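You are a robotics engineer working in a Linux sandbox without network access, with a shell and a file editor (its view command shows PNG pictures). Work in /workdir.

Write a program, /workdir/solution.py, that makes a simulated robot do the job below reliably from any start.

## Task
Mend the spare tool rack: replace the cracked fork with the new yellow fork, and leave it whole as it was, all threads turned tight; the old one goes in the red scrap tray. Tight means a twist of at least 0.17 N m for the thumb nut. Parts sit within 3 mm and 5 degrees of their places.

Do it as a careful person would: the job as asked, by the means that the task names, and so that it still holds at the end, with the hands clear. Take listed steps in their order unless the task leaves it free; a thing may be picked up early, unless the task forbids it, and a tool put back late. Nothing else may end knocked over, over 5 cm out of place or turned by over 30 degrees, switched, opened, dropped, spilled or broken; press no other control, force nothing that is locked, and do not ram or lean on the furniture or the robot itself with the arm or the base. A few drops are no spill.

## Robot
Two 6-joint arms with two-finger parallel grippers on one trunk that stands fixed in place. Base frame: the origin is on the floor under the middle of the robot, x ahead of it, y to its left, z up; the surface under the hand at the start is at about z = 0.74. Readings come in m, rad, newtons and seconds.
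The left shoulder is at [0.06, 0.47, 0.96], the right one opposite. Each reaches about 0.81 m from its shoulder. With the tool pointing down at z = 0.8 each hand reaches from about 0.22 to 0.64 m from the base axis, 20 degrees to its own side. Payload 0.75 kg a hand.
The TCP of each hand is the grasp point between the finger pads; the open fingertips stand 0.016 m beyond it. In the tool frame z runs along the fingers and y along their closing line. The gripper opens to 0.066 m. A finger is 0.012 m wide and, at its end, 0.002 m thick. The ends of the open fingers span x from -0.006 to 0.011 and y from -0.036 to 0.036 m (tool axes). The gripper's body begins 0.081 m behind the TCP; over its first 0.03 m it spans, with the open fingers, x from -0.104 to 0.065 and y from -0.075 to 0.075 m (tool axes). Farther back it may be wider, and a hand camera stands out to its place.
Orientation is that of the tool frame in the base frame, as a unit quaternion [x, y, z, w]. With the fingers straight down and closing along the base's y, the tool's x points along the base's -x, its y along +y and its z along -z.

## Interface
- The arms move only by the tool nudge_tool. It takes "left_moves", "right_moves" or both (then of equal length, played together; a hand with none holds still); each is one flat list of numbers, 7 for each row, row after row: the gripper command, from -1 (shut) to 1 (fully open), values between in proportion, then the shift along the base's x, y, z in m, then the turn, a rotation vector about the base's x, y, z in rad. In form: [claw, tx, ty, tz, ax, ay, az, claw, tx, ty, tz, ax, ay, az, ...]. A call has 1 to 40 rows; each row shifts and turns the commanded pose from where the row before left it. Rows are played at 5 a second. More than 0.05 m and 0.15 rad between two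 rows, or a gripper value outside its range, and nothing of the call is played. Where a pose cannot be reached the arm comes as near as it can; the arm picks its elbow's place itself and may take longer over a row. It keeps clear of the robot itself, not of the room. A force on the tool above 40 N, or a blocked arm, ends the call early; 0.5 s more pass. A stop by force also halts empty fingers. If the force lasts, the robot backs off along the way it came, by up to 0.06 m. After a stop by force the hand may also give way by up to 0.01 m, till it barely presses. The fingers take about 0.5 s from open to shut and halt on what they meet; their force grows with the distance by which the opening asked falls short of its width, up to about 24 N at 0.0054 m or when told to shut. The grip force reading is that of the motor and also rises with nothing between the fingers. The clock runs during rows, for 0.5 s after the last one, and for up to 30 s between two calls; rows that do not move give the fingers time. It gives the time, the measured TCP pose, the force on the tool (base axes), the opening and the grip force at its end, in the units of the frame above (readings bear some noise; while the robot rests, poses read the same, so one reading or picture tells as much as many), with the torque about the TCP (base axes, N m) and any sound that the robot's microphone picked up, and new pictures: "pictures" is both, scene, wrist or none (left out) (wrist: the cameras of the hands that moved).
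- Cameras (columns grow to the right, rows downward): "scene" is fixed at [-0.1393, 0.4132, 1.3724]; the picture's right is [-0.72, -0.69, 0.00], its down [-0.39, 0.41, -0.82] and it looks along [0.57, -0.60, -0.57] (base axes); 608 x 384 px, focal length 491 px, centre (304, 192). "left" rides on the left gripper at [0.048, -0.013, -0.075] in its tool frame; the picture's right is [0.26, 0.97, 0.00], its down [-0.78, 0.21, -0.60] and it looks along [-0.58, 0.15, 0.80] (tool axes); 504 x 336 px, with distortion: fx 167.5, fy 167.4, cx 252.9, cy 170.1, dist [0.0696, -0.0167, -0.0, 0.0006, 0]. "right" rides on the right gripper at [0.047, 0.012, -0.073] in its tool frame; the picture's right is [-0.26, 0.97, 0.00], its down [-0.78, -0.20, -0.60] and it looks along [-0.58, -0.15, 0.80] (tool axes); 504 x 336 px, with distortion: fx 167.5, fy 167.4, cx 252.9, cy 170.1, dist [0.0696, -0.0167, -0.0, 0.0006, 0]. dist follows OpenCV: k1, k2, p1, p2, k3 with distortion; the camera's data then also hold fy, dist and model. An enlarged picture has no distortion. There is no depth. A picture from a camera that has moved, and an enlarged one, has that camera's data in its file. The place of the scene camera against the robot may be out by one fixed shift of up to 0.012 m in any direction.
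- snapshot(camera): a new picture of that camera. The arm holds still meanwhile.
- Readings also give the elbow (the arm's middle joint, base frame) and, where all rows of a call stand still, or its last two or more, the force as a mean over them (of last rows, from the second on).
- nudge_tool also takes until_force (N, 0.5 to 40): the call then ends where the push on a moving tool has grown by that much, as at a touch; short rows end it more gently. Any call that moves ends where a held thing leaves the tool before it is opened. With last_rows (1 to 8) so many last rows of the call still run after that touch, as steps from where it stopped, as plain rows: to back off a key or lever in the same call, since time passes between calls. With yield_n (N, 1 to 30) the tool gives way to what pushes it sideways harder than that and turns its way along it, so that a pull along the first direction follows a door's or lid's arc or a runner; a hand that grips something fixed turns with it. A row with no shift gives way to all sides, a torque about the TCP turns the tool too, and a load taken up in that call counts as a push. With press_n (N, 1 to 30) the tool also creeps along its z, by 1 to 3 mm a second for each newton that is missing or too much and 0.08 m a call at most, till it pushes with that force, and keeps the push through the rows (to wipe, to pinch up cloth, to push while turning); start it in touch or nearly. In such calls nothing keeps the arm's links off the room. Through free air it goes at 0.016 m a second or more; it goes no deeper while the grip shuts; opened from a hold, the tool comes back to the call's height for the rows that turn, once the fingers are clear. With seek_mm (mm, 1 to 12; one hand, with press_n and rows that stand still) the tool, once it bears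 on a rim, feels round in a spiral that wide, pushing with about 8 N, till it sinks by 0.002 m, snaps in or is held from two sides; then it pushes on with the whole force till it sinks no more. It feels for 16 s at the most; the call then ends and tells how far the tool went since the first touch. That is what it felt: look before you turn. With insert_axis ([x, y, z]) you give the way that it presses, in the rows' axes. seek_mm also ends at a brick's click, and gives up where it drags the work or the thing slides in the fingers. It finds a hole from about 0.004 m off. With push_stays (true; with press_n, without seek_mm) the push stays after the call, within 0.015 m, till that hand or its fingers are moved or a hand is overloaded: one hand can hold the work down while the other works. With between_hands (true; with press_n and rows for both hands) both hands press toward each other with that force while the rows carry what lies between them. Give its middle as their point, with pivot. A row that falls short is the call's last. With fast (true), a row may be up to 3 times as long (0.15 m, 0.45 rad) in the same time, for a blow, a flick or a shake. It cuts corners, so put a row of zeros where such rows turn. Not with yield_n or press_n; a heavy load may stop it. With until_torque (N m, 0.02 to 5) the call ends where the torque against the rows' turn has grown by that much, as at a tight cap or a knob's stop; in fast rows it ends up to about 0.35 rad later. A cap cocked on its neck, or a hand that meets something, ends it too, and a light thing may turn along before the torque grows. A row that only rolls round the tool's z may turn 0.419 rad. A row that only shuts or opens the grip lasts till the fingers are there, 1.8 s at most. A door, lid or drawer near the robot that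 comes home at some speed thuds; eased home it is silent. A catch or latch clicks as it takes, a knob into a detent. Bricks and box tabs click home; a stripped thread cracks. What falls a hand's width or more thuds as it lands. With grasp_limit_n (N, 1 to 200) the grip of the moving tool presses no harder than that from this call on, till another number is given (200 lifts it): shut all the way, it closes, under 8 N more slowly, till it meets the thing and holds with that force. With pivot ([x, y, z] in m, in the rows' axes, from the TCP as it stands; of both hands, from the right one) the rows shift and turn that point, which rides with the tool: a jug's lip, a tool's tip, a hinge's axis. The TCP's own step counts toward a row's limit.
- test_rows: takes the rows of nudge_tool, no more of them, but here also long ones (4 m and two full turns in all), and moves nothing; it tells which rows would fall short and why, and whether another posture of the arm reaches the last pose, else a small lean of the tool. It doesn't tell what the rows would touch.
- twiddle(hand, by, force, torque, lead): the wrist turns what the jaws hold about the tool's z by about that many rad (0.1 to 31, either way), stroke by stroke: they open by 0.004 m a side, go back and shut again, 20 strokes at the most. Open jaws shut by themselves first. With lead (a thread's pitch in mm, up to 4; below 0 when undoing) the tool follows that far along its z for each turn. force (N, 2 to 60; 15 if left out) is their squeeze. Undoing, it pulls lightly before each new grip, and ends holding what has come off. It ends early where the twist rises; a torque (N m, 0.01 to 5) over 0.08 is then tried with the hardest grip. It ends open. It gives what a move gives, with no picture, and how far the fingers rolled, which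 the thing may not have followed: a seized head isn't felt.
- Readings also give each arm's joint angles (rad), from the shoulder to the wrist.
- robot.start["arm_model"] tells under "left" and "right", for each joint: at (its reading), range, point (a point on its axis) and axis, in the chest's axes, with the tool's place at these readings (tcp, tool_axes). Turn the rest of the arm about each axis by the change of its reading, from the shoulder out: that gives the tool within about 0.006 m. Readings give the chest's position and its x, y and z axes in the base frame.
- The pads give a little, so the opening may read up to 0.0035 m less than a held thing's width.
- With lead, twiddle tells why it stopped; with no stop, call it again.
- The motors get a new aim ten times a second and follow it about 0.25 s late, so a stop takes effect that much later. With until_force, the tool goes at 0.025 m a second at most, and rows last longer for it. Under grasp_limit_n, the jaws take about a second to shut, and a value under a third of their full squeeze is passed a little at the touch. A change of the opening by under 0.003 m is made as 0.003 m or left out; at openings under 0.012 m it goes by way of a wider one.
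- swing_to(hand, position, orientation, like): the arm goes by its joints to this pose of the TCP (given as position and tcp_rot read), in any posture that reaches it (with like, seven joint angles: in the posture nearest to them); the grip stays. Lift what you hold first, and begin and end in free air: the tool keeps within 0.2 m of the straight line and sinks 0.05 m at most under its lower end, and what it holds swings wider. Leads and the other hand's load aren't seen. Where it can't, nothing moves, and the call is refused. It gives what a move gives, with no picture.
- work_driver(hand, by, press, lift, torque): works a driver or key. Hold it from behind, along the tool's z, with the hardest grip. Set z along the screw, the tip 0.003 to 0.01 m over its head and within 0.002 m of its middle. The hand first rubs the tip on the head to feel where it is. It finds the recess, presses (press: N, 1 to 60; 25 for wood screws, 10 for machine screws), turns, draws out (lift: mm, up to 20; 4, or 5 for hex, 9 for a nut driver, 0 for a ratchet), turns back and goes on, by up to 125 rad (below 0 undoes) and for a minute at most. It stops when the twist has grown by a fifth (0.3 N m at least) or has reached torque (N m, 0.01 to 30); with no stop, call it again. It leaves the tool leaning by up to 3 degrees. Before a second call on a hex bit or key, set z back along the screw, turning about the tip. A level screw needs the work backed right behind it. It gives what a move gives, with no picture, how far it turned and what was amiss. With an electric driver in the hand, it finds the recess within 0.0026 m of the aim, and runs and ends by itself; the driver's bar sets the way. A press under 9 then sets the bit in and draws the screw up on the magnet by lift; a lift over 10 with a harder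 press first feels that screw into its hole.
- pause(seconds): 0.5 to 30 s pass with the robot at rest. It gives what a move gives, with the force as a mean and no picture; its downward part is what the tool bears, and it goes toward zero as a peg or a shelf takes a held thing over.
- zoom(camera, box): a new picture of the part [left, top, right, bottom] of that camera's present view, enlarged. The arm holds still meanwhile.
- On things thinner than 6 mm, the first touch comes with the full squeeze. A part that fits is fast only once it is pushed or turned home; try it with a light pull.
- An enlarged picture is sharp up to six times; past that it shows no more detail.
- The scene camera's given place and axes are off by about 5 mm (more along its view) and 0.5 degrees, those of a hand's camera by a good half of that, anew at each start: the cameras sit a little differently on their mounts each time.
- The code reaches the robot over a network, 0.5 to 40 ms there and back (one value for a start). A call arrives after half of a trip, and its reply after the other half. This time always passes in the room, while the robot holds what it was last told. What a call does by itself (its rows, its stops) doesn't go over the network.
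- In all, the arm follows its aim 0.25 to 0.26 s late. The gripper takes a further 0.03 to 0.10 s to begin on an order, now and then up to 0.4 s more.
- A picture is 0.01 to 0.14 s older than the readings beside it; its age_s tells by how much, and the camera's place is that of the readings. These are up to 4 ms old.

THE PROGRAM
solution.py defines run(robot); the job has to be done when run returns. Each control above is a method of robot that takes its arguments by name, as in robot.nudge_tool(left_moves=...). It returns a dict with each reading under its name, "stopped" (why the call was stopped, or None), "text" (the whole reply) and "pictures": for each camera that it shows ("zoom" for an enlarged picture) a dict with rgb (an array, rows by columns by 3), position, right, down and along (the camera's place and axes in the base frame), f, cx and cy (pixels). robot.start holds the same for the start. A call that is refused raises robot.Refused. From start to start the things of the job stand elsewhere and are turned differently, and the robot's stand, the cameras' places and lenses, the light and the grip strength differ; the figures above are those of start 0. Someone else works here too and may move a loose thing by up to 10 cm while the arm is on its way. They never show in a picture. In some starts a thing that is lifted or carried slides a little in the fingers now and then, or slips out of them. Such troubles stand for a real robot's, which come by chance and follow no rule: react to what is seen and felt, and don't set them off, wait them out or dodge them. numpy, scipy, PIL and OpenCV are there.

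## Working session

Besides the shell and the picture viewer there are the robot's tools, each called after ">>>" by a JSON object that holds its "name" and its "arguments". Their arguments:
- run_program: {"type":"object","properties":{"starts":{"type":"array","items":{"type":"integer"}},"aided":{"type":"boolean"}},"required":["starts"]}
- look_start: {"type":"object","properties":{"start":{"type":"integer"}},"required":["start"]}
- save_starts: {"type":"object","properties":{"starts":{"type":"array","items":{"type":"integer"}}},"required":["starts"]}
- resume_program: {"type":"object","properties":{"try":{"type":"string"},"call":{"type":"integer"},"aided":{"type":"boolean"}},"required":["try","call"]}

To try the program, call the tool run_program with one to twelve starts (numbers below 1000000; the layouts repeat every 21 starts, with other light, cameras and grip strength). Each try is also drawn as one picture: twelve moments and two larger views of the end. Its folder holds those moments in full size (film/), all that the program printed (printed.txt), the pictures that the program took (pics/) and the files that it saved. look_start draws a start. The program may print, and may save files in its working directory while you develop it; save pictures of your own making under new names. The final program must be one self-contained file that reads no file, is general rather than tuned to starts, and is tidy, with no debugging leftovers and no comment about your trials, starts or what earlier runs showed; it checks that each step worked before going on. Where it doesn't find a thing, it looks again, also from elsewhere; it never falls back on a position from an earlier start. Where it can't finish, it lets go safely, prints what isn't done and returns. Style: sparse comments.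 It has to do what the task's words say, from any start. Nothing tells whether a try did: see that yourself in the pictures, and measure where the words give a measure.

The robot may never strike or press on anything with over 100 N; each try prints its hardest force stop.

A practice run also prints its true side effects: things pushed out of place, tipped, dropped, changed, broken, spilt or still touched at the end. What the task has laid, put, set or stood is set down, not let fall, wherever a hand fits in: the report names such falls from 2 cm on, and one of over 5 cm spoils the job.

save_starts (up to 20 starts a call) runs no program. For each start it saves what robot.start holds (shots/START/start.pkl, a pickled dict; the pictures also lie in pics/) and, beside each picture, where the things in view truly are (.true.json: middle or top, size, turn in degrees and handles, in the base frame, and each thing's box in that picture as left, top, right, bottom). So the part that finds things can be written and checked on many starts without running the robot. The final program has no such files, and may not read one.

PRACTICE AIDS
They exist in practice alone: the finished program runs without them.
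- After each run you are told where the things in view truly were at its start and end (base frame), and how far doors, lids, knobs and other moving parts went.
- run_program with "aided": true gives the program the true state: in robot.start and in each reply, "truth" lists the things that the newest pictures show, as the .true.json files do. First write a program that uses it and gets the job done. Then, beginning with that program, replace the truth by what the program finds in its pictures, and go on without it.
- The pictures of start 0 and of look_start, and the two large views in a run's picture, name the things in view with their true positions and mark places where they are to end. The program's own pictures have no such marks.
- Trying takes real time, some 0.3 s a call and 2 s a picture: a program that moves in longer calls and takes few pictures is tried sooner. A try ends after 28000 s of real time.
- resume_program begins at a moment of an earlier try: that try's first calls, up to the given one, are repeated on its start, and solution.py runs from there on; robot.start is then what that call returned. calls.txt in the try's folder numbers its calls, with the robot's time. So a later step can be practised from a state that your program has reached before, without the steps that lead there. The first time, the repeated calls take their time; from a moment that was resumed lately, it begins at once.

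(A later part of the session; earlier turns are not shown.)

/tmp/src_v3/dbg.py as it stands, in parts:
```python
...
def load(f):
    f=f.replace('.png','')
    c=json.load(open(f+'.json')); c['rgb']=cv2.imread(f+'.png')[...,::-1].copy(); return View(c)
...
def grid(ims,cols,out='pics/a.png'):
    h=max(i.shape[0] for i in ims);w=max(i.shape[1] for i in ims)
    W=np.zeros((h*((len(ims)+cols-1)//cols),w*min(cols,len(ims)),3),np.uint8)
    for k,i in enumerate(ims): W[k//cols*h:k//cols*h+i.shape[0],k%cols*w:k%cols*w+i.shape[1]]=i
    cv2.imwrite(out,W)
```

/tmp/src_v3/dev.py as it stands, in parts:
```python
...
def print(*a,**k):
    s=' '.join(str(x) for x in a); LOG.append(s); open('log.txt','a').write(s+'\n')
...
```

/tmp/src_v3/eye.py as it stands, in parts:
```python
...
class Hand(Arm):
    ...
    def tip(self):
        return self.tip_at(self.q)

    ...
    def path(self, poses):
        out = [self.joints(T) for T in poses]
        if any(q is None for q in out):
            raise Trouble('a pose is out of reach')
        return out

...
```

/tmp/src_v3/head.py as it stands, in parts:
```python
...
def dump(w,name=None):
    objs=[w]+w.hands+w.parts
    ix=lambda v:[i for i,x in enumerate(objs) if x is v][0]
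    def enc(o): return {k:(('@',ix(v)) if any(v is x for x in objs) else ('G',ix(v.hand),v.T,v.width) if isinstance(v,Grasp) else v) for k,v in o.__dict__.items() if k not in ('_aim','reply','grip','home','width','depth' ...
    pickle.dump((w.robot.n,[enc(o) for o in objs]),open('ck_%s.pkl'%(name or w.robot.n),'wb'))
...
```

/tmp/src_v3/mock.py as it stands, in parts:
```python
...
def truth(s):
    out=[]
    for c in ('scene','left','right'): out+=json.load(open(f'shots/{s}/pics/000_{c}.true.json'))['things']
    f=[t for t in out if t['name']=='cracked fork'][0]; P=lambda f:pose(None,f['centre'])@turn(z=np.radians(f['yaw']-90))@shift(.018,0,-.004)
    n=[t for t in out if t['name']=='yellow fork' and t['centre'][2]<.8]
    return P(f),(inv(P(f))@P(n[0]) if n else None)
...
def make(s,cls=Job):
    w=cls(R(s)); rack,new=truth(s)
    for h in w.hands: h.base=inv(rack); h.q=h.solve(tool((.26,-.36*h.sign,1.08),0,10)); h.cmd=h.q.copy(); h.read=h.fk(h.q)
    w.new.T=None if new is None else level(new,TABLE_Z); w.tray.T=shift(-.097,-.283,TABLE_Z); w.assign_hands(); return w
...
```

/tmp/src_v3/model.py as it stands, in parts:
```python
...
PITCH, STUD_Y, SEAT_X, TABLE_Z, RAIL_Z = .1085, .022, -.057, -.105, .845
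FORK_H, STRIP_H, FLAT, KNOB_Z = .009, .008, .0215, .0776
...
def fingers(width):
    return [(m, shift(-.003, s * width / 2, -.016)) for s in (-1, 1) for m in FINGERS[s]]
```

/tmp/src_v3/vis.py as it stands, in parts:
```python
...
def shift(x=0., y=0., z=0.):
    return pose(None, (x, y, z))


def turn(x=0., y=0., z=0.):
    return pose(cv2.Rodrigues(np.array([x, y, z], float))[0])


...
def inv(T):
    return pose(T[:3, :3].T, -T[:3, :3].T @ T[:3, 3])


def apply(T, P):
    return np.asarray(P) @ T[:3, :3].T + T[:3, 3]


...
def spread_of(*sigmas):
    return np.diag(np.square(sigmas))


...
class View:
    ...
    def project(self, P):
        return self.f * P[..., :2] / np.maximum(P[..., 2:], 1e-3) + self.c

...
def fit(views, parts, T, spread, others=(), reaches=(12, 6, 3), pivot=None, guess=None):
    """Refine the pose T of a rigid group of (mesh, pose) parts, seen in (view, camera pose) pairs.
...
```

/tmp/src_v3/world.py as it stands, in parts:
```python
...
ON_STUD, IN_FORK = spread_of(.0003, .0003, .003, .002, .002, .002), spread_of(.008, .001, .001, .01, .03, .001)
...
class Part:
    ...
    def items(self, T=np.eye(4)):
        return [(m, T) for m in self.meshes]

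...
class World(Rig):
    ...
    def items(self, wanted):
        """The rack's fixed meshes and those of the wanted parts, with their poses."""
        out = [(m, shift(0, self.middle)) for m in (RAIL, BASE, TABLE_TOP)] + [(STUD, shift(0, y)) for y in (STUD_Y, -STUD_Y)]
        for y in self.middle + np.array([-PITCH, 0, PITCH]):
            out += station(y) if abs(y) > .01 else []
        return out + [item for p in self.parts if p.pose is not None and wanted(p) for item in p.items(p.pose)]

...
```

View /workdir/pics/a.png

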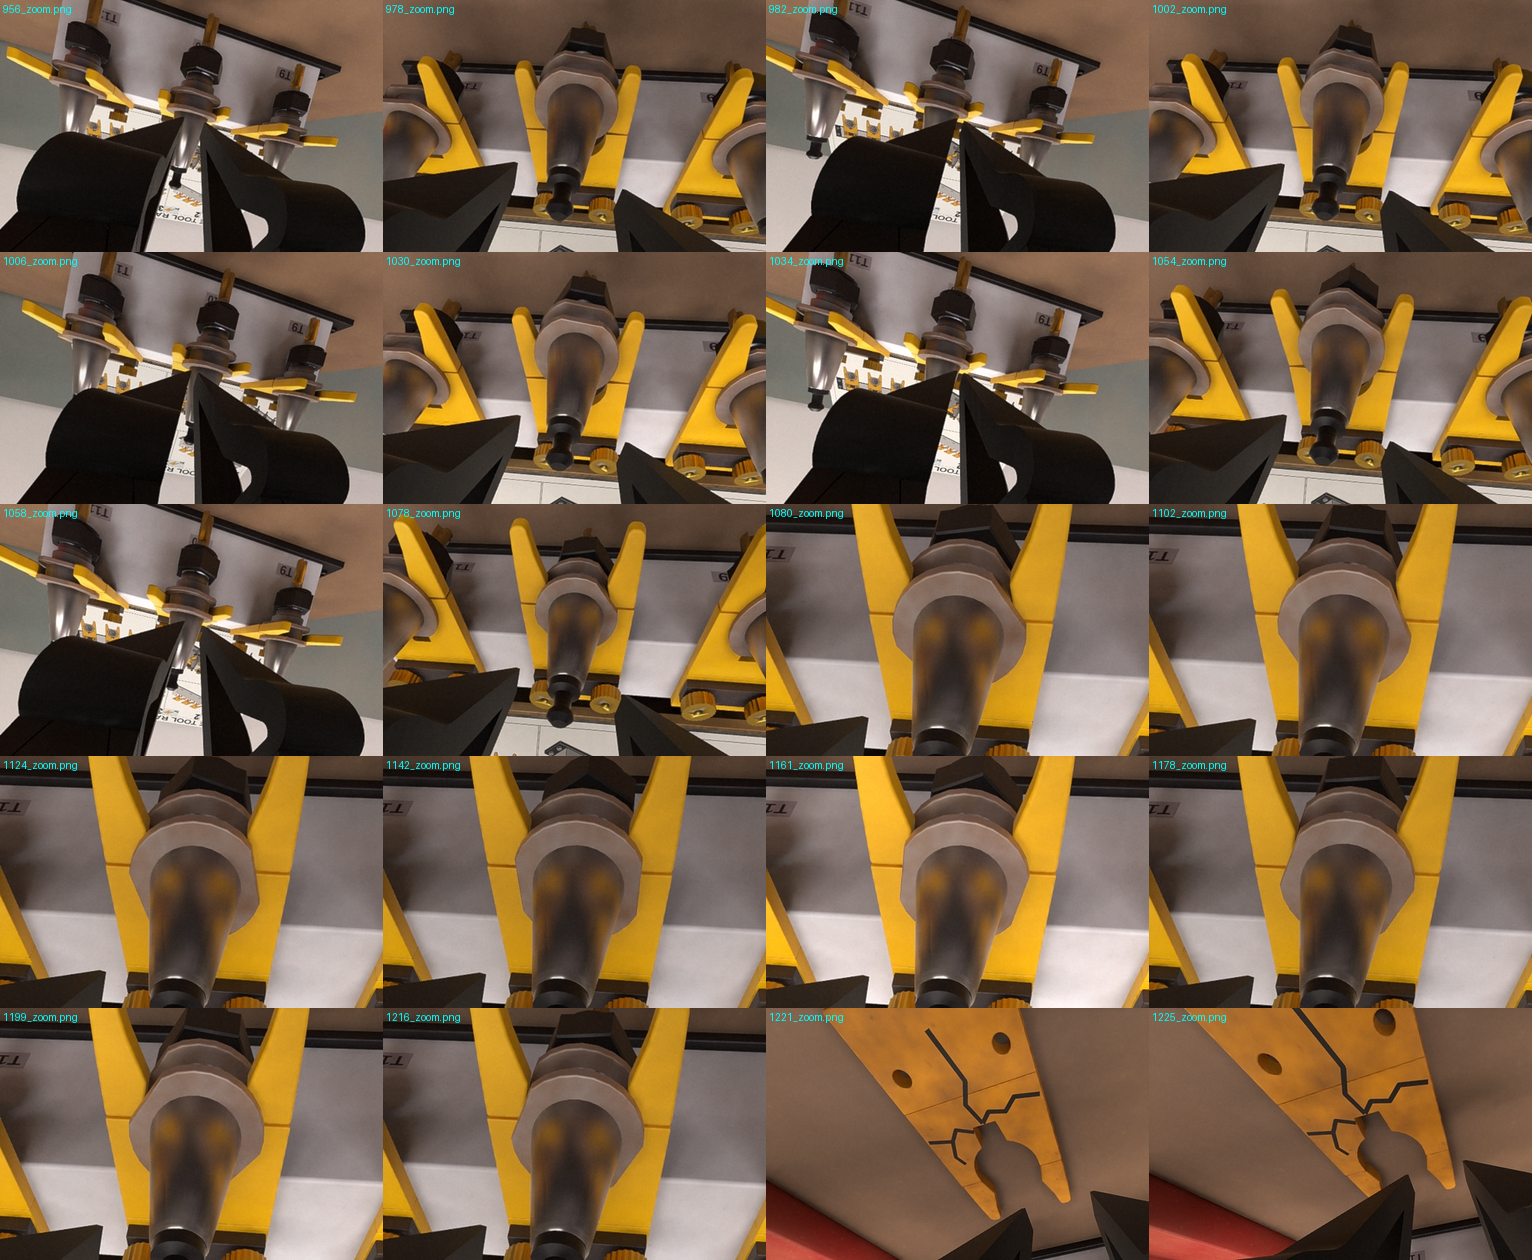

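```bash
cd /workdir && cat src/vis.py; cat src/mock.py src/dbg.py; cat runs/063_start188/pics/1080_zoom.json
```

```text
import cv2
import numpy as np
from scipy.ndimage import map_coordinates
from scipy.spatial import ConvexHull
from scipy.spatial.transform import Rotation as Rot

MM = 0.001
UNKNOWN, YELLOW, ORANGE, BRASS, DARK, WHITE, STEEL, TABLE, FINGER, RED, BORE = range(11)
# Look of each material: yellowness, log brightness, redness, and how far that brightness can be trusted.
LOOKS = np.array([[.2, 0, 0, 0], [1.05, .5, 0, .7], [.95, .2, 0, .6], [1., -.1, 0, .5], [.05, -.9, 0, 1], [0, .5, 0, .8],
                  [.2, -.1, 0, .4], [.35, 0, 0, .8], [.05, -1.4, 0, 1], [.55, 0, .6, .5], [.05, -1.6, 0, 1]])


def pose(R=None, p=(0, 0, 0)):
    T = np.eye(4)
    T[:3, 3] = p
    if R is not None:
        T[:3, :3] = R
    return T


def shift(x=0., y=0., z=0.):
    return pose(None, (x, y, z))


def turn(x=0., y=0., z=0.):
    return pose(cv2.Rodrigues(np.array([x, y, z], float))[0])


def raised(T, height):
    return shift(z=height) @ T


def twist(v):
    return pose(turn(*v[3:])[:3, :3], v[:3])


def untwist(T):
    return np.r_[T[:3, 3], Rot.from_matrix(T[:3, :3]).as_rotvec()]


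def inv(T):
    return pose(T[:3, :3].T, -T[:3, :3].T @ T[:3, 3])


def apply(T, P):
    return np.asarray(P) @ T[:3, :3].T + T[:3, 3]


def first(pair):
    return pair[0]


def spread_of(*sigmas):
    return np.diag(np.square(sigmas))


class Mesh:
    """Closed surface of flat faces, wound anticlockwise as seen from outside; given in mm."""

    def __init__(self, verts, faces, look, trust=1.):
        self.verts, self.faces, self.look, self.trust = np.array(verts, float) * MM, faces, look, trust
        self.centres = np.array([self.verts[f].mean(0) for f in faces])
        n = np.array([np.cross(self.verts[f], self.verts[np.roll(f, -1)]).sum(0) for f in faces])
        self.normals = n / np.linalg.norm(n, axis=1)[:, None]
        owner = {(a, b): k for k, f in enumerate(faces) for a, b in zip(f, np.roll(f, -1))}
        self.edges = np.array([(a, b, k, owner[b, a]) for (a, b), k in owner.items() if (b, a) in owner])


def loft(rings, look, trust=1.):
    n, m = len(rings[0]), len(rings)
    faces = [list(range(n))[::-1], list(range(n * (m - 1), n * m))]
    faces += [[j * n + i, j * n + (i + 1) % n, (j + 1) * n + (i + 1) % n, (j + 1) * n + i]
              for j in range(m - 1) for i in range(n)]
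    return Mesh(np.concatenate(rings), faces, look, trust)


def prism(outline, z0, z1, look, trust=1.):
    return loft([[(x, y, z) for x, y in outline] for z in (z0, z1)], look, trust)


def box(x0, x1, y0, y1, z0, z1, look, trust=1.):
    return prism([(x0, y0), (x1, y0), (x1, y1), (x0, y1)], z0, z1, look, trust)


def lathe(profile, look, trust=1., n=20, at=(0, 0)):
    a = np.arange(n) * 2 * np.pi / n
    return loft([np.c_[at[0] + r * np.cos(a), at[1] + r * np.sin(a), np.full(n, z)] for r, z in profile], look, trust)


def hull(points, look, trust=1.):
    P = np.array(points, float)
    H = ConvexHull(P)
    faces = [list(f if np.cross(P[f[1]] - P[f[0]], P[f[2]] - P[f[0]]) @ e[:3] > 0 else f[::-1])
             for f, e in zip(H.simplices, H.equations)]
    return Mesh(P, faces, look, trust)


class View:
    """An undistorted picture with the camera's reported pose."""

    def __init__(self, pic):
        self.rgb, self.f = np.asarray(pic['rgb']), pic['f']
        self.c = np.array([pic['cx'], pic['cy']]) - .5
        if pic.get('dist') is not None:
            K = np.array([[self.f, 0, self.c[0]], [0, pic.get('fy', self.f), self.c[1]], [0, 0, 1]])
            new = np.array([[self.f, 0, self.c[0]], [0, self.f, self.c[1]], [0, 0, 1]])
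            self.rgb = cv2.undistort(self.rgb, K, np.array(pic['dist'], float), None, new)
        axes = np.array([pic['right'], pic['down'], pic['along']], float).T
        self.T = pose(Rot.from_matrix(axes).as_matrix(), pic['position'])
        self.h, self.w = self.rgb.shape[:2]
        r, g, b = np.moveaxis(cv2.GaussianBlur(self.rgb.astype(np.float32), (0, 0), .8), 2, 0)
        light = (r + g + b) / 3 + 14
        glare = np.clip((g - 215) / 40, 0, 1) * np.clip((g - b - 20) / 40, 0, 1)
        self.yellow = np.maximum(((r + g) / 2 - b) / light, .9 * glare)
        self.red, self.bright = (r - g) / light, np.log(light)

    def project(self, P):
        return self.f * P[..., :2] / np.maximum(P[..., 2:], 1e-3) + self.c

    def inside(self, uv, margin=2):
        return (uv > margin).all(-1) & (uv < (self.w - 1 - margin, self.h - 1 - margin)).all(-1)


def render(view, items):
    """Index and inverse depth of the nearest of the (mesh, pose in the camera) items at each pixel."""
    index = np.full((view.h, view.w), -1, np.int16)
    near = np.zeros((view.h, view.w), np.float32)
    xs, ys = (np.arange(view.w) - view.c[0]) / view.f, (np.arange(view.h) - view.c[1]) / view.f
    for k, (mesh, T) in enumerate(items):
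        P = apply(T, mesh.verts)
        uv = view.project(P)
        if P[:, 2].max() < .01 or (uv.max(0) < 0).any() or (uv.min(0) > (view.w, view.h)).any():
            continue
        N = mesh.normals @ T[:3, :3].T
        d = (N * apply(T, mesh.centres)).sum(1)
        for j in np.flatnonzero(d < -1e-6):
            Q = P[mesh.faces[j]]
            if Q[:, 2].min() < .008:
                Q = clip_near(Q, .008)
                if len(Q) < 3:
                    continue
            q = view.project(Q)
            x0, y0 = np.maximum(np.floor(q.min(0)).astype(int), 0)
            x1, y1 = np.minimum(np.ceil(q.max(0)).astype(int) + 1, (view.w, view.h))
            if x1 <= x0 or y1 <= y0:
                continue
            mask = np.zeros((y1 - y0, x1 - x0), np.uint8)
            cv2.fillPoly(mask, [np.round((q - (x0, y0)) * 16).astype(np.int32)], 1, shift=4)
            w = (N[j, 0] * xs[None, x0:x1] + N[j, 1] * ys[y0:y1, None] + N[j, 2]) / d[j]
            w = np.clip(w, 1 / Q[:, 2].max(), 1 / Q[:, 2].min())
            win = (mask > 0) & (w > near[y0:y1, x0:x1])
            near[y0:y1, x0:x1][win] = w[win]
            index[y0:y1, x0:x1][win] = k
    return index, near


def clip_near(Q, z):
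    out = []
    for a, b in zip(Q, np.roll(Q, -1, 0)):
        if a[2] >= z:
            out.append(a)
        if (a[2] >= z) != (b[2] >= z):
            out.append(a + (b - a) * (z - a[2]) / (b[2] - a[2]))
    return np.array(out)


def outline(view, items, count, spacing=4.):
    """Visible outline points of the first count items: place, tangent, expected contrast, trust."""
    index, near = render(view, items)
    looks = np.array([m.look for m, _ in items] + [UNKNOWN])
    hidden = cv2.dilate((looks[index] == FINGER).astype(np.uint8), np.ones((9, 9), np.uint8)) > 0
    rows = []
    for k, (mesh, T) in enumerate(items[:count]):
        if mesh.trust <= 0 or not (index == k).any():
            continue
        P = apply(T, mesh.verts)
        front = ((mesh.normals @ T[:3, :3].T) * apply(T, mesh.centres)).sum(1) < 0
        e = mesh.edges[front[mesh.edges[:, 2]] & ~front[mesh.edges[:, 3]]]
        e = e[np.minimum(P[e[:, 0], 2], P[e[:, 1], 2]) > .008]
        A, B = P[e[:, 0]], P[e[:, 1]]
        length = np.minimum(np.linalg.norm(view.project(A) - view.project(B), axis=1), 2000)
        n = np.diff(np.r_[0, np.round(np.cumsum(length) / spacing)]).astype(int)
        if not n.sum():
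            continue
        i = np.repeat(np.arange(len(e)), n)
        t = np.concatenate([(np.arange(m) + .5) / m for m in n if m])[:, None]
        X = 1 / ((1 - t) / A[i, 2:] + t / B[i, 2:]) * ((1 - t) * A[i] / A[i, 2:] + t * B[i] / B[i, 2:])
        D = (B - A)[i] / np.linalg.norm((B - A)[i], axis=1)[:, None]
        uv, normal = image_line(view, X, D)
        ok = view.inside(uv, 5)
        X, D, uv, normal = X[ok], D[ok], uv[ok], normal[ok]
        at = lambda image, s: image[tuple(np.round(uv + s * normal).astype(int).T[::-1])]
        ok = (at(index, -1.5) == k) & (at(index, 2.2) != k) & (at(near, 2.2) < 1 / (X[:, 2] * (1 - 5 / view.f)))
        ok &= looks[at(index, 2.2)] != mesh.look
        ok &= at(near, -1.5) < 1 / (X[:, 2] * (1 - 20 / view.f))
        if mesh.look != FINGER:
            ok &= ~at(hidden, 0)
        outer = LOOKS[looks[at(index, 2.2)]]
        contrast = LOOKS[mesh.look, :3] - outer[:, :3]
        contrast[:, 1] *= .7 * np.minimum(LOOKS[mesh.look, 3], outer[:, 3])
        if mesh.look in (FINGER, DARK):
            contrast[outer[:, 3] == 0] = (0, -.6, 0)
        ok &= np.linalg.norm(contrast, axis=1) > .25
        rows.append(np.c_[X, D, contrast, np.full(len(X), mesh.trust)][ok])
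    return np.concatenate(rows) if rows else np.zeros((0, 10))


def image_line(view, X, D):
    uv = view.project(X)
    t = view.project(X + 1e-4 * D) - uv
    t /= np.linalg.norm(t, axis=1)[:, None] + 1e-12
    return uv, np.c_[-t[:, 1], t[:, 0]]


def edge_scores(view, uv, normal, contrast, reach):
    s = np.arange(-reach - 1, reach + 2.)
    along = np.c_[normal[:, 1], -normal[:, 0]]
    pts = uv[:, None, None] + s[None, :, None, None] * normal[:, None, None] \
        + np.array([-1.5, 0, 1.5])[None, None, :, None] * along[:, None, None]
    grid = [pts[..., 1], pts[..., 0]]
    unit = contrast / np.linalg.norm(contrast, axis=1)[:, None]
    line = sum(w * unit[:, i:i + 1] * map_coordinates(im, grid, order=1, mode='nearest').mean(2)
               for i, (w, im) in enumerate(((1, view.yellow), (.7, view.bright), (1, view.red))))
    return s[1:-1], line[:, :-2] - line[:, 2:]


def find_edges(view, uv, normal, contrast, reach):
    s, score = edge_scores(view, uv, normal, contrast, reach)
    peak = (score[:, 1:-1] >= score[:, :-2]) & (score[:, 1:-1] >= score[:, 2:])
    j = 1 + np.argmax(peak * np.minimum(score[:, 1:-1], .35) * np.exp(-.5 * (s[1:-1] / (.8 * reach)) ** 2), 1)
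    a, b, c = (score[np.arange(len(j)), j + o] for o in (-1, 0, 1))
    ok = (b >= a) & (b >= c) & (b > .06)
    return s[j] + np.clip(.5 * (a - c) / np.minimum(a - 2 * b + c, -1e-6), -.5, .5), ok * np.clip(b / .2, 0, 1)


def fit(views, parts, T, spread, others=(), reaches=(12, 6, 3), pivot=None, guess=None):
    """Refine the pose T of a rigid group of (mesh, pose) parts, seen in (view, camera pose) pairs.

    spread is the prior's covariance about the pivot. Returns the pose, the share of the outline that lies
    on an edge, and the covariance that is left."""
    pivot = np.eye(4) if pivot is None else pivot
    prior, G = T @ pivot, (T if guess is None else guess) @ pivot
    W = np.linalg.inv(spread)
    H, share = W, 0.
    for reach in reaches:
        seen = []
        for view, C in views:
            items = [(m, inv(C) @ G @ inv(pivot) @ L) for m, L in parts] + [(m, inv(C) @ L) for m, L in others]
            o = outline(view, items, len(parts))
            back = inv(G) @ C
            if len(o):
                seen.append((view, C, apply(back, o[:, :3]), o[:, 3:6] @ back[:3, :3].T, o[:, 6:9], o[:, 9]))
        if not seen:
            break
        for _ in range(2):
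            found = []
            for view, C, X, D, contrast, trust in seen:
                A = inv(C) @ G
                uv, normal = image_line(view, apply(A, X), D @ A[:3, :3].T)
                s, w = find_edges(view, uv, normal, contrast, reach)
                found.append((uv + s[:, None] * normal, normal, w * trust))
            for width in (1., .6, .4, .4):
                H, g, hits, total = W.copy(), -W @ untwist(inv(prior) @ G), 0., 0.
                for (view, C, X, _, _, trust), (target, normal, w) in zip(seen, found):
                    A = inv(C) @ G
                    P = apply(A, X)
                    r = ((target - view.project(P)) * normal).sum(1)
                    dP = view.f / P[:, 2:] * np.c_[normal, -(normal * P[:, :2]).sum(1) / P[:, 2]] @ A[:3, :3]
                    J = np.c_[dP, np.cross(X, dP)]
                    weight = w / (1 + (r / (width * reach * .5)) ** 2) ** 2 / 2.5 ** 2
                    H += J.T @ (J * weight[:, None])
                    g += J.T @ (weight * r)
                    hits += (trust * (w > 0) * (abs(r) < np.maximum(1.5, .0006 * view.f / P[:, 2]))).sum()
                    total += trust.sum()
                G = G @ twist(np.linalg.solve(H, g))
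                share = hits / total
    return twist(untwist(G @ inv(pivot))), share, np.linalg.inv(H)
import sys,json,pickle,time; sys.path.insert(0,'src')
from job import *
np.set_printoptions(precision=1,suppress=True,linewidth=170)
def truth(s):
    out=[]
    for c in ('scene','left','right'): out+=json.load(open(f'shots/{s}/pics/000_{c}.true.json'))['things']
    f=[t for t in out if t['name']=='cracked fork'][0]; P=lambda f:pose(None,f['centre'])@turn(z=np.radians(f['yaw']-90))@shift(.018,0,-.004)
    n=[t for t in out if t['name']=='yellow fork' and t['centre'][2]<.8]
    return P(f),(inv(P(f))@P(n[0]) if n else None)
class R:
    def __init__(s,st): s.start=pickle.load(open(f'shots/{st}/start.pkl','rb'))
def make(s,cls=Job):
    w=cls(R(s)); rack,new=truth(s)
    for h in w.hands: h.base=inv(rack); h.q=h.solve(tool((.26,-.36*h.sign,1.08),0,10)); h.cmd=h.q.copy(); h.read=h.fk(h.q)
    w.new.T=None if new is None else level(new,TABLE_Z); w.tray.T=shift(-.097,-.283,TABLE_Z); w.assign_hands(); return w
def load_ck(run,name,start,cls=Job):
    import glob
    n,st=pickle.load(open(glob.glob(f'runs/{run}*')[0]+f'/ck_{name}.pkl','rb')); w=cls(R(start)); objs=[w]+w.hands+w.parts
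    for o,d in zip(objs,st):
        for k,v in d.items():
            tag=v[0] if isinstance(v,tuple) and v and isinstance(v[0],str) else None
            setattr(o,k,objs[v[1]] if tag=='@' else Grasp(objs[v[1]],*v[2:]) if tag=='G' else v)
    for n in w.nuts: n.rest(n.lie)
    return w
def fmt(T):
    v=untwist(T); return '%s %s'%(v[:3]*1000, np.degrees(v[3:]))
import json
from model import *
def load(f):
    f=f.replace('.png','')
    c=json.load(open(f+'.json')); c['rgb']=cv2.imread(f+'.png')[...,::-1].copy(); return View(c)
def overlay(view,C,items,scale=2,alltrust=True):
    its=[(m,inv(C)@L) for m,L in items]
    tr=[m.trust for m,_ in its]
    if alltrust:
        for m,_ in its: m.trust=1
    lk=LOOKS.copy()
    o=outline(view,its,len(its),2.5)
    index,_=render(view,its)
    for (m,_),t in zip(its,tr): m.trust=t
    im=cv2.resize(view.rgb[...,::-1],None,fx=scale,fy=scale,interpolation=cv2.INTER_CUBIC).copy()
    for (m,T) in its:
        pass
    e=np.argwhere((index[:-1,:-1]!=index[1:,:-1])|(index[:-1,:-1]!=index[:-1,1:]))[::3]
    for v,u in e: im[min(int((v+1)*scale),im.shape[0]-1),min(int((u+1)*scale),im.shape[1]-1)]=(255,0,255)
    for u,v in (view.project(o[:,:3])+.5)*scale: cv2.circle(im,(int(u),int(v)),1 if scale>1.5 else 0,(255,255,0),-1)
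    return im
def grid(ims,cols,out='pics/a.png'):
    h=max(i.shape[0] for i in ims);w=max(i.shape[1] for i in ims)
    W=np.zeros((h*((len(ims)+cols-1)//cols),w*min(cols,len(ims)),3),np.uint8)
    for k,i in enumerate(ims): W[k//cols*h:k//cols*h+i.shape[0],k%cols*w:k%cols*w+i.shape[1]]=i
    cv2.imwrite(out,W)
{"position": [0.3114, 0.0696, 0.9858], "right": [0.0334, 0.9971, -0.0686], "down": [0.4569, 0.0458, 0.8883], "along": [0.8889, -0.061, -0.454], "f": 571.2, "cx": 241.9, "cy": 431.0, "age_s": 0.048}
```

```bash
cd /workdir && cat > /tmp/yawset.py <<'EOF'
import sys,glob,re; sys.path.insert(0,'/workdir/src')
from mock import *
from dbg import load
out=[]
for d in sorted(glob.glob('runs/059_*')+glob.glob('runs/063_*')+glob.glob('runs/05[0-7]_*')):
    s=int(d.split('start')[1])
    if not glob.glob(d+'/calls.txt'): continue
    calls=[l.split() for l in open(d+'/calls.txt')]
    zs=[int(c[0]) for c in calls if c[3]=='zoom']; fs=sorted(glob.glob(d+'/pics/*_zoom.png'),key=lambda f:int(f.split('/')[-1].split('_')[0]))
    zs=zs[len(zs)-len(fs):]; pic=dict(zip(zs,fs))
    try: w=make(s%21); rack,_=truth(s%21)
    except Exception as e: print(d,e); continue
    w.old.T=None; w.new.T=shift(); w.new.mounted=True; h=w.worker
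    for z in zs:
        if z-2 in pic and z+2 not in pic and z>zs[-1]-450:
            k=z
            while k-2 in pic: k-=2
            j=json.load(open(pic[z][:-4]+'.json')); j0=json.load(open(pic[k][:-4]+'.json'))
            if z-k<4 or j['f']<400 or abs(j0['f']-220)>3: continue
            view=load(pic[k]); C=inv(rack)@view.T; tip=C@inv(h.mount)
            if not(-.14<tip[0,3]<-.06 and .06<tip[2,3]<.11 and abs(tip[1,3])<.04): continue
            jaws=[(m,tip@L) for m,L in fingers(.04)]
            w.holder.T=shift(SEAT_X)
            G,share,_=fit([(view,C)],w.items(lambda p:p.mounted),np.eye(4),spread_of(*[.01]*3,*[.04]*3),jaws,(50,30,20,12,6,3,3),tip)
            C=inv(G)@C; tip=C@inv(h.mount); v2=load(pic[z-2]); 
            T,sh,_=fit([(v2,C)],w.holder.items(),shift(SEAT_X),IN_FORK,w.items(lambda p:p.mounted and p is not w.holder)+[(m,tip@L) for m,L in fingers(.04)],(12,8,4,3),w.holder.grip)
            print(d,z,'%.2f %.2f'%(share,sh),T[:2,3]*1000,j['f'],flush=True)
            out.append((d,z,pic[z],C,shift(*T[:2,3]),share,sh))
pickle.dump(out,open('/tmp/yawset.pkl','wb'))
EOF
OMP_NUM_THREADS=1 python3 /tmp/yawset.py | awk '{print $1,$2,$3,$4,$5,$6,$7,$8}' | sed 's/runs\///' | tr '\n' ';'
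```

```text
(no output)
```

```bash
cd /workdir && for n in 1076 1078 1080; do cat runs/063_start188/pics/${n}_zoom.json; echo; done; sed -n 1008,1020p runs/063_start188/calls.txt; ls runs/063_start188/pics | grep "^10[78]"
```

```text
{"position": [0.3112, 0.0696, 0.9863], "right": [0.0334, 0.9971, -0.0695], "down": [0.4564, 0.0467, 0.8886], "along": [0.8892, -0.0614, -0.4535], "f": 224.8, "cx": 253.3, "cy": 205.4, "age_s": 0.025}
{"position": [0.3112, 0.0697, 0.9859], "right": [0.0333, 0.9971, -0.0688], "down": [0.4567, 0.0461, 0.8884], "along": [0.889, -0.061, -0.4538], "f": 352.5, "cx": 246.2, "cy": 308.8, "age_s": 0.025}
{"position": [0.3114, 0.0696, 0.9858], "right": [0.0334, 0.9971, -0.0686], "down": [0.4569, 0.0458, 0.8883], "along": [0.8889, -0.061, -0.454], "f": 571.2, "cx": 241.9, "cy": 431.0, "age_s": 0.048}
1008 2129.8 s nudge_tool
1009 2130.6 s swing_to
1010 2134.7 s nudge_tool
1011 2135.7 s nudge_tool
1012 2136.7 s pause
1013 2136.7 s zoom
1014 2138.0 s pause
1015 2138.0 s zoom
1016 2139.5 s pause
1017 2139.6 s zoom
1018 2141.5 s nudge_tool
1019 2143.5 s nudge_tool
1020 2144.8 s nudge_tool
1076_zoom.json
1076_zoom.png
1078_zoom.json
1078_zoom.png
1080_zoom.json
1080_zoom.png
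```

```bash
cd /workdir && sed -i "s/abs(j0\['f'\]-220)>3/abs(j0['f']-222)>12/" /tmp/yawset.py && OMP_NUM_THREADS=1 python3 /tmp/yawset.py | sed 's/runs\///' | tr '\n' ';'
```

```text
050_start130 1256 0.78 0.80 [-62.    0.2] 402.2;050_start130 1282 0.77 0.72 [-56.2   0.3] 570.9;050_start130 1305 0.77 0.77 [-57.3  -0. ] 570.9;050_start131 1208 0.80 0.79 [-56.5  -0.2] 571.5;050_start131 1232 0.79 0.77 [-57.1  -0.3] 571.8;050_start135 1438 0.75 0.73 [-56.5   0.2] 570.9;050_start135 1462 0.77 0.77 [-56.9   0.2] 571.5;050_start136 976 0.76 0.67 [-56.7  -0. ] 571.2;050_start139 1575 0.74 0.73 [-56.5   0.4] 571.2;050_start139 1599 0.76 0.72 [-58.4   0.5] 571.8;050_start140 1003 0.76 0.72 [-56.   -0.4] 571.2;050_start140 1024 0.78 0.82 [-56.8  -0. ] 571.2;050_start141 1028 0.76 0.69 [-56.2  -0.5] 571.2;050_start141 1048 0.77 0.62 [-56.1  -0.4] 571.2;050_start144 4222 0.75 0.70 [-56.4   0.3] 570.9;050_start144 4247 0.75 0.76 [-56.9   0.1] 571.5;050_start144 4264 0.76 0.73 [-57.3   0.1] 571.5;050_start145 1016 0.79 0.78 [-57.2  -0.1] 571.8;050_start145 1039 0.77 0.82 [-58.   -0.2] 571.8;050_start146 1081 0.77 0.72 [-56.   -0.4] 571.5;050_start146 1102 0.76 0.72 [-56.5  -0.4] 571.8;050_start147 1263 0.78 0.82 [-56.9   0.3] 571.2;050_start147 1284 0.79 0.80 [-57.3   0.1] 571.8;055_start148 1044 0.79 0.75 [-56.5  -0.3] 571.5;055_start148 1064 0.81 0.78 [-57.   -0.1] 572.1;055_start149 997 0.75 0.71 [-56.2  -0.6] 571.5;055_start149 1016 0.77 0.70 [-57.   -0.5] 571.8;055_start150 1057 0.75 0.71 [-58.3   0.2] 571.8;055_start150 1102 0.77 0.72 [-56.1   0.2] 571.8;055_start151 1119 0.77 0.74 [-56.1   0.3] 571.2;055_start151 1138 0.78 0.78 [-57.7   0.1] 571.2;055_start152 1073 0.78 0.70 [-56.7  -0.3] 571.2;055_start152 1094 0.76 0.68 [-56.9  -0.3] 571.8;055_start152 1115 0.78 0.65 [-57.1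  -0.5] 571.8;055_start153 1085 0.75 0.69 [-57.    0.1] 570.9;055_start153 1103 0.75 0.77 [-57.7  -0. ] 571.2;055_start155 940 0.73 0.69 [-56.1   0.3] 571.5;055_start155 959 0.74 0.80 [-56.7   0.3] 571.5;055_start163 1007 0.80 0.79 [-57.   -0.1] 570.9;055_start164 1114 0.76 0.76 [-56.2   0.4] 570.6;055_start164 1134 0.78 0.81 [-56.8   0.1] 571.5;056_start156 1491 0.79 0.78 [-56.3   0.3] 571.2;056_start156 1538 0.80 0.73 [-56.3   0.2] 571.2;056_start165 1405 0.66 0.73 [-56.5   0.2] 570.9;056_start165 1429 0.68 0.73 [-56.8   0.3] 570.9;059_start168 519 0.77 0.66 [-56.9  -0.1] 571.5;059_start168 539 0.77 0.51 [-57.5  -0.1] 571.5;059_start170 1083 0.81 0.71 [-57.2  -0. ] 571.5;059_start170 1106 0.80 0.74 [-58.8  -0.1] 571.8;059_start171 1058 0.73 0.69 [-55.9   0.3] 571.2;059_start171 1079 0.75 0.76 [-57.1   0. ] 571.5;059_start173 922 0.81 0.80 [-56.5  -0.3] 571.2;059_start173 940 0.81 0.80 [-57.   -0.2] 571.5;059_start174 1026 0.75 0.71 [-55.8   0.5] 570.9;059_start174 1045 0.76 0.71 [-56.1   0.4] 570.9;059_start175 1534 0.78 0.79 [-57.  -0.] 571.5;059_start175 1555 0.77 0.78 [-57.6   0.3] 571.8;059_start175 1577 0.77 0.80 [-57.7   0.1] 571.5;059_start176 1082 0.75 0.67 [-56.5   0.3] 571.2;059_start176 1103 0.75 0.68 [-57.9   0.5] 571.5;059_start177 1558 0.77 0.81 [-56.3   0.1] 571.5;059_start177 1578 0.77 0.79 [-57.3   0.3] 571.2;059_start177 1600 0.77 0.79 [-56.8   0.3] 571.5;059_start178 996 0.78 0.75 [-56.2  -0.3] 570.9;059_start178 1015 0.78 0.76 [-57.2   0. ] 571.2;059_start179 1247 0.74 0.69 [-56.1   0.4] 570.9;059_start179 1266 0.71 0.69 [-59.1   0.8] 571.5;063_start180 1191 0.76 0.68 [-56.4  -0. ] 571.2;063_start180 1209 0.75 0.72 [-58.1  -0.1] 571.5;063_start181 1445 0.78 0.80 [-56.3   0.4] 571.2;063_start181 1466 0.77 0.75 [-58.3   0.3] 571.2;063_start182 1089 0.82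 0.75 [-56.8  -0.1] 570.9;063_start182 1110 0.80 0.79 [-57.9   0. ] 571.2;063_start183 1067 0.78 0.65 [-56.9  -0.3] 571.2;063_start183 1089 0.80 0.70 [-57.2  -0.3] 571.2;063_start184 969 0.83 0.74 [-56.7  -0.2] 571.5;063_start185 1100 0.78 0.74 [-55.5   0. ] 571.8;063_start185 1123 0.74 0.68 [-58.7   0.5] 572.1;063_start186 1415 0.80 0.78 [-57.2   0.1] 570.9;063_start186 1437 0.77 0.82 [-58.4  -0. ] 571.2;063_start187 1014 0.83 0.76 [-56.6  -0.4] 571.5;063_start187 1034 0.83 0.78 [-57.4  -0.2] 571.8;063_start188 1017 0.79 0.64 [-56.3  -0.4] 571.2;063_start188 1039 0.79 0.61 [-56.9  -0.2] 571.2;063_start188 1061 0.78 0.70 [-56.9  -0.1] 571.2;063_start188 1078 0.79 0.70 [-57.1   0.1] 571.5;063_start188 1097 0.79 0.71 [-56.9   0.1] 571.5;063_start188 1114 0.79 0.73 [-57.8   0.1] 571.5;063_start188 1135 0.80 0.65 [-57.7  -0.1] 571.5;063_start188 1151 0.79 0.65 [-56.8  -0.2] 571.5;063_start189 1176 0.73 0.68 [-55.9   0.4] 571.2;063_start189 1195 0.74 0.69 [-58.8   0.7] 571.5;063_start190 846 0.74 0.67 [-56.4  -0.3] 571.8;063_start190 868 0.75 0.61 [-58.   -0.2] 571.8;063_start190 886 0.72 0.63 [-58.9  -0.2] 572.1;063_start190 917 0.72 0.70 [-58.7  -0. ] 572.1;063_start190 938 0.74 0.67 [-58.1  -0.2] 571.8;063_start191 1033 0.81 0.77 [-56.6  -0.4] 570.9;063_start191 1056 0.78 0.71 [-58.5  -0.5] 571.2;
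```

```bash
cd /workdir && cat > /tmp/yawrect.py <<'EOF'
import sys; sys.path.insert(0,'/workdir/src')
from mock import *
from dbg import load,grid
D=pickle.load(open('/tmp/yawset.pkl','rb'))
sel=[e for e in D if '188' in e[0] or '190' in e[0]]+[e for e in D if '191' in e[0] or '184' in e[0] or '179' in e[0]]
ims=[]
for d,z,f,C,T,_,_ in sel[:18]:
    v=load(f); g=np.arange(-.03,.03,.00025); X,Y=np.meshgrid(g,g,indexing='ij')
    uv=v.project(apply(inv(C)@T,np.stack([X,Y,np.full_like(X,.012)],-1))).astype(np.float32)
    im=cv2.remap(v.rgb[...,::-1].copy(),uv[...,0],uv[...,1],cv2.INTER_CUBIC); im=cv2.convertScaleAbs(im,alpha=1.3)
    for a in np.radians(range(0,360,6)): cv2.circle(im,(int(round(120+92*np.cos(a))),int(round(120+92*np.sin(a)))),0,(255,255,0),-1)
    cv2.putText(im,d[-3:]+' %d'%z,(3,12),0,.4,(255,255,255)); ims.append(im)
grid(ims,6)
EOF
python3 /tmp/yawrect.py
```

```text
(no output)
```

View /workdir/pics/a.png

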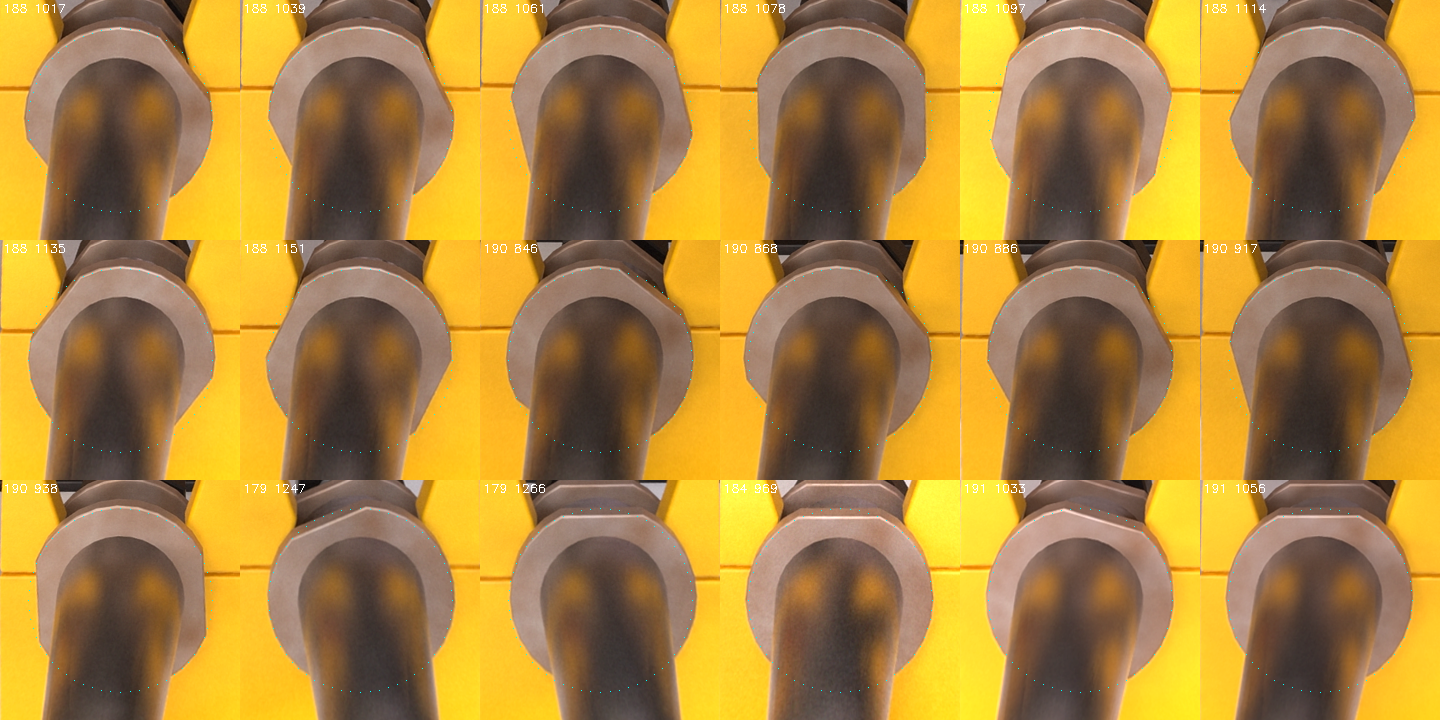

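```bash
cd /workdir && cat > /tmp/yawtest.py <<'EOF'
import sys; sys.path.insert(0,'/workdir/src')
from mock import *
from dbg import load,grid
D=pickle.load(open('/tmp/yawset.pkl','rb'))
def old(view,back):
    r, y = np.meshgrid(np.arange(FLAT - .003, FLAT + .003, .0002), np.linspace(-.009, .009, 37))
    strip, edge = np.stack([-r, y, np.full_like(r, .012)], -1), {}
    for a in np.arange(-50, 50.1, .5):
        uv = view.project(apply(back @ turn(z=np.radians(a)), strip))
        profile = map_coordinates(view.bright, uv.T[::-1], order=1, mode='nearest').mean(1)
        edge[a] = (profile[:-2] - profile[2:]).max()
    return max(edge, key=edge.get)
def new(view,T,F=.021,R=.0229,cap=.3,full=False):
    a = np.radians(np.arange(60, 301, 2))
    rays = np.c_[np.cos(a), np.sin(a), np.zeros(len(a))]
    centres = np.array([[(x, y, .012)] for x in np.linspace(-.003, .003, 31) for y in np.linspace(-.001, .001, 11)])
    scores = {}
    for yaw in np.arange(-90, 90):
        r = np.minimum(R, F / abs(np.cos(a - np.radians(yaw))))[:, None]
        inner, outer = (view.project(apply(T, centres + (r + d) * rays)).T[::-1] for d in (-.0003, .0003))
        light, hue = (map_coordinates(im, outer, order=1) - map_coordinates(im, inner, order=1) for im in (view.bright, view.yellow))
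        s=np.clip(np.maximum(-light, hue), 0, cap).mean(0)
        scores[yaw] = s.max()
    y=max(scores,key=scores.get); second=max(v for k,v in scores.items() if abs((k-y+90)%180-90)>12)
    return y,scores[y],second
if __name__=='__main__':
  k=int(sys.argv[1])
  for d,z,f,C,T,_,_ in D[k::2]:
    v=load(f); t=time.process_time(); y,s,s2=new(v,inv(C)@T); print(d[5:],z,'old',old(v,inv(C)@T),'new',y,'%.3f %.2f'%(s,s2/s),'%.1fs'%(time.process_time()-t),flush=True)
EOF
export OMP_NUM_THREADS=1; python3 /tmp/yawtest.py 0 > /tmp/y0.txt & python3 /tmp/yawtest.py 1 > /tmp/y1.txt; wait; sort -k1,1 -k2,2n /tmp/y0.txt /tmp/y1.txt | awk '{print substr($1,10),$2,$4,$6,$7,$8}' | column -c 200; tail -1 /tmp/y0.txt
```

```text
063_start191 1056 old 0.0 new 0 0.266 0.85 2.5sbash: column: command not found
```

```bash
cd /workdir && sort -k1,1 -k2,2n /tmp/y0.txt /tmp/y1.txt | awk '{printf "%s/%s %s|%s %s %s;  ", substr($1,10),$2,$4,$6,$7,$8; if(NR%5==0)print ""}'
```

```text
130/1256 21.0|21 0.235 0.93;  130/1282 24.5|24 0.220 0.90;  130/1305 0.0|0 0.264 0.85;  131/1208 -28.5|-27 0.230 0.95;  131/1232 -0.5|-1 0.253 0.91;  
135/1438 13.0|13 0.250 0.88;  135/1462 0.5|0 0.250 0.89;  136/976 0.0|0 0.245 0.89;  139/1575 24.5|24 0.245 0.94;  139/1599 1.5|1 0.262 0.88;  
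140/1003 -27.0|-27 0.214 0.93;  140/1024 -0.5|0 0.254 0.88;  141/1028 -13.0|-14 0.198 0.95;  141/1048 0.0|0 0.180 0.80;  144/4222 34.5|34 0.236 0.94;  
144/4247 4.5|4 0.255 0.89;  144/4264 0.0|0 0.250 0.91;  145/1016 -20.5|-15 0.229 0.97;  145/1039 -0.5|-1 0.255 0.87;  146/1081 -28.0|-28 0.212 0.93;  
146/1102 -1.0|-1 0.259 0.86;  147/1263 31.5|31 0.254 0.94;  147/1284 2.0|2 0.261 0.87;  148/1044 -20.5|-19 0.253 0.96;  148/1064 0.5|0 0.273 0.87;  
149/997 -25.0|-24 0.215 0.96;  149/1016 -1.0|-1 0.245 0.87;  150/1057 17.5|18 0.209 0.89;  150/1102 0.0|0 0.186 0.88;  151/1119 10.0|10 0.222 0.87;  
151/1138 0.0|0 0.258 0.86;  152/1073 -34.0|-31 0.234 0.95;  152/1094 -4.0|-4 0.239 0.91;  152/1115 -0.5|0 0.236 0.93;  153/1085 7.5|8 0.196 0.91;  
153/1103 1.0|1 0.235 0.89;  155/940 20.0|21 0.219 0.92;  155/959 0.0|0 0.236 0.89;  163/1007 -1.0|-1 0.232 0.88;  164/1114 26.5|26 0.232 0.90;  
164/1134 0.0|0 0.247 0.89;  156/1491 15.0|15 0.229 0.91;  156/1538 0.0|0 0.234 0.88;  165/1405 23.5|23 0.234 0.91;  165/1429 1.0|1 0.245 0.90;  
168/519 29.0|30 0.210 0.87;  168/539 -0.5|-1 0.174 0.89;  170/1083 -20.0|-21 0.239 0.98;  170/1106 0.0|0 0.249 0.87;  171/1058 18.0|18 0.206 0.89;  
171/1079 1.5|1 0.267 0.87;  173/922 -9.5|-10 0.256 0.87;  173/940 -1.0|-1 0.265 0.88;  174/1026 24.5|24 0.210 0.89;  174/1045 0.5|0 0.197 0.86;  
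175/1534 30.5|29 0.239 0.95;  175/1555 2.5|3 0.257 0.90;  175/1577 0.0|0 0.255 0.87;  176/1082 24.5|24 0.232 0.98;  176/1103 0.5|0 0.231 0.89;  
177/1558 34.0|34 0.268 0.93;  177/1578 5.5|6 0.261 0.87;  177/1600 1.0|1 0.265 0.88;  178/996 -25.0|-26 0.225 0.91;  178/1015 -0.5|0 0.250 0.91;  
179/1247 23.0|22 0.237 0.92;  179/1266 0.5|0 0.248 0.87;  180/1191 7.0|7 0.242 0.88;  180/1209 0.5|0 0.260 0.86;  181/1445 19.5|19 0.240 0.93;  
181/1466 0.5|0 0.258 0.89;  182/1089 -21.0|-20 0.244 0.93;  182/1110 -0.5|-1 0.253 0.87;  183/1067 -11.5|-11 0.224 0.95;  183/1089 -1.0|-1 0.249 0.89;  
184/969 0.0|0 0.225 0.91;  185/1100 18.5|19 0.236 0.93;  185/1123 1.0|0 0.249 0.88;  186/1415 22.0|22 0.253 0.89;  186/1437 -0.5|0 0.243 0.94;  
187/1014 -12.0|-12 0.240 0.91;  187/1034 0.0|0 0.262 0.89;  188/1017 11.0|-52 0.251 0.84;  188/1039 11.5|-62 0.288 0.81;  188/1061 12.0|-76 0.296 0.77;  
188/1078 12.5|-90 0.297 0.73;  188/1097 12.5|77 0.293 0.75;  188/1114 13.0|65 0.292 0.78;  188/1135 -17.0|54 0.279 0.83;  188/1151 13.0|63 0.290 0.77;  
189/1176 24.5|24 0.218 0.90;  189/1195 0.5|0 0.249 0.87;  190/846 13.0|-37 0.256 0.93;  190/868 12.0|-50 0.269 0.85;  190/886 4.5|-61 0.288 0.80;  
190/917 14.5|-75 0.295 0.80;  190/938 2.0|-88 0.296 0.73;  191/1033 -16.5|-17 0.228 0.93;  191/1056 0.0|0 0.266 0.85;  
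```

```bash
cd /workdir && cat > /tmp/yawtune.py <<'EOF'
import sys; sys.path.insert(0,'/workdir/src'); sys.path.insert(0,'/tmp')
from yawtest import *
ref={}
for l in open('/tmp/y0.txt').readlines()+open('/tmp/y1.txt').readlines():
    p=l.split(); ref[p[0],int(p[1])]=int(p[5]) if abs(float(p[3])-int(p[5]))>8 else float(p[3])
def new(view,T,F,R,cap,d0):
    a = np.radians(np.arange(60, 301, 3))
    rays = np.c_[np.cos(a), np.sin(a), np.zeros(len(a))]
    centres = np.array([[(x, y, .012)] for x in np.linspace(-.003, .003, 21) for y in np.linspace(-.0009, .0009, 7)])
    scores = {}
    for yaw in np.arange(-90, 90,2):
        r = np.minimum(R, F / abs(np.cos(a - np.radians(yaw))))[:, None]
        inner, outer = (view.project(apply(T, centres + (r + d) * rays)).T[::-1] for d in (-d0, d0))
        light, hue = (map_coordinates(im, outer, order=1) - map_coordinates(im, inner, order=1) for im in (view.bright, view.yellow))
        scores[yaw] = np.clip(np.maximum(-light, hue), -cap*NEG, cap).mean(0).max()
    return scores
V=[(d[5:],z,load(f),inv(C)@T) for d,z,f,C,T,_,_ in D]; V=[v for v in V if abs(ref[v[0],v[1]])>6]
for F,R,cap,d0,NEG in eval(sys.argv[1]):
    fz=[];err=[]
    for d,z,v,T in V:
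        s=new(v,T,F,R,cap,d0); y=max(s,key=s.get); fz.append(max(s[k] for k in(-2,0,2))/s[y]); err.append(abs((y-ref[d,z]+90)%180-90))
    print(F,R,cap,d0,NEG,'false zero max %.2f mean %.2f'%(max(fz),np.mean(fz)),'err mean %.1f max %.0f'%(np.mean(err),max(err)),flush=True)
EOF
export OMP_NUM_THREADS=1; python3 /tmp/yawtune.py "[(.021,.0229,.3,.0003,0),(.021,.0229,.15,.0003,0),(.021,.0229,.5,.0003,0),(.021,.0229,.15,.0003,1),(.021,.0229,.1,.0002,1),(.021,.0229,.25,.0005,1)]" > /tmp/t0.txt & python3 /tmp/yawtune.py "[(.0207,.0229,.3,.0003,0),(.0213,.0229,.3,.0003,0),(.021,.0232,.3,.0003,0),(.0208,.0227,.3,.0003,0),(.021,.0229,.3,.0003,1)]" > /tmp/t1.txt; wait; cat /tmp/t0.txt /tmp/t1.txt
```

```text
0.021 0.0229 0.3 0.0003 0 false zero max 0.98 mean 0.82 err mean 1.6 max 10
0.021 0.0229 0.15 0.0003 0 false zero max 0.94 mean 0.83 err mean 1.0 max 4
0.021 0.0229 0.5 0.0003 0 false zero max 0.97 mean 0.79 err mean 1.1 max 12
0.021 0.0229 0.15 0.0003 1 false zero max 0.94 mean 0.82 err mean 1.0 max 4
0.021 0.0229 0.1 0.0002 1 false zero max 0.94 mean 0.82 err mean 0.9 max 4
0.021 0.0229 0.25 0.0005 1 false zero max 0.95 mean 0.83 err mean 1.2 max 6
0.0207 0.0229 0.3 0.0003 0 false zero max 0.92 mean 0.76 err mean 0.6 max 4
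0.0213 0.0229 0.3 0.0003 0 false zero max 1.00 mean 0.86 err mean 7.5 max 12
0.021 0.0232 0.3 0.0003 0 false zero max 0.91 mean 0.77 err mean 0.6 max 2
0.0208 0.0227 0.3 0.0003 0 false zero max 0.96 mean 0.78 err mean 0.9 max 10
0.021 0.0229 0.3 0.0003 1 false zero max 0.97 mean 0.82 err mean 1.3 max 9
```

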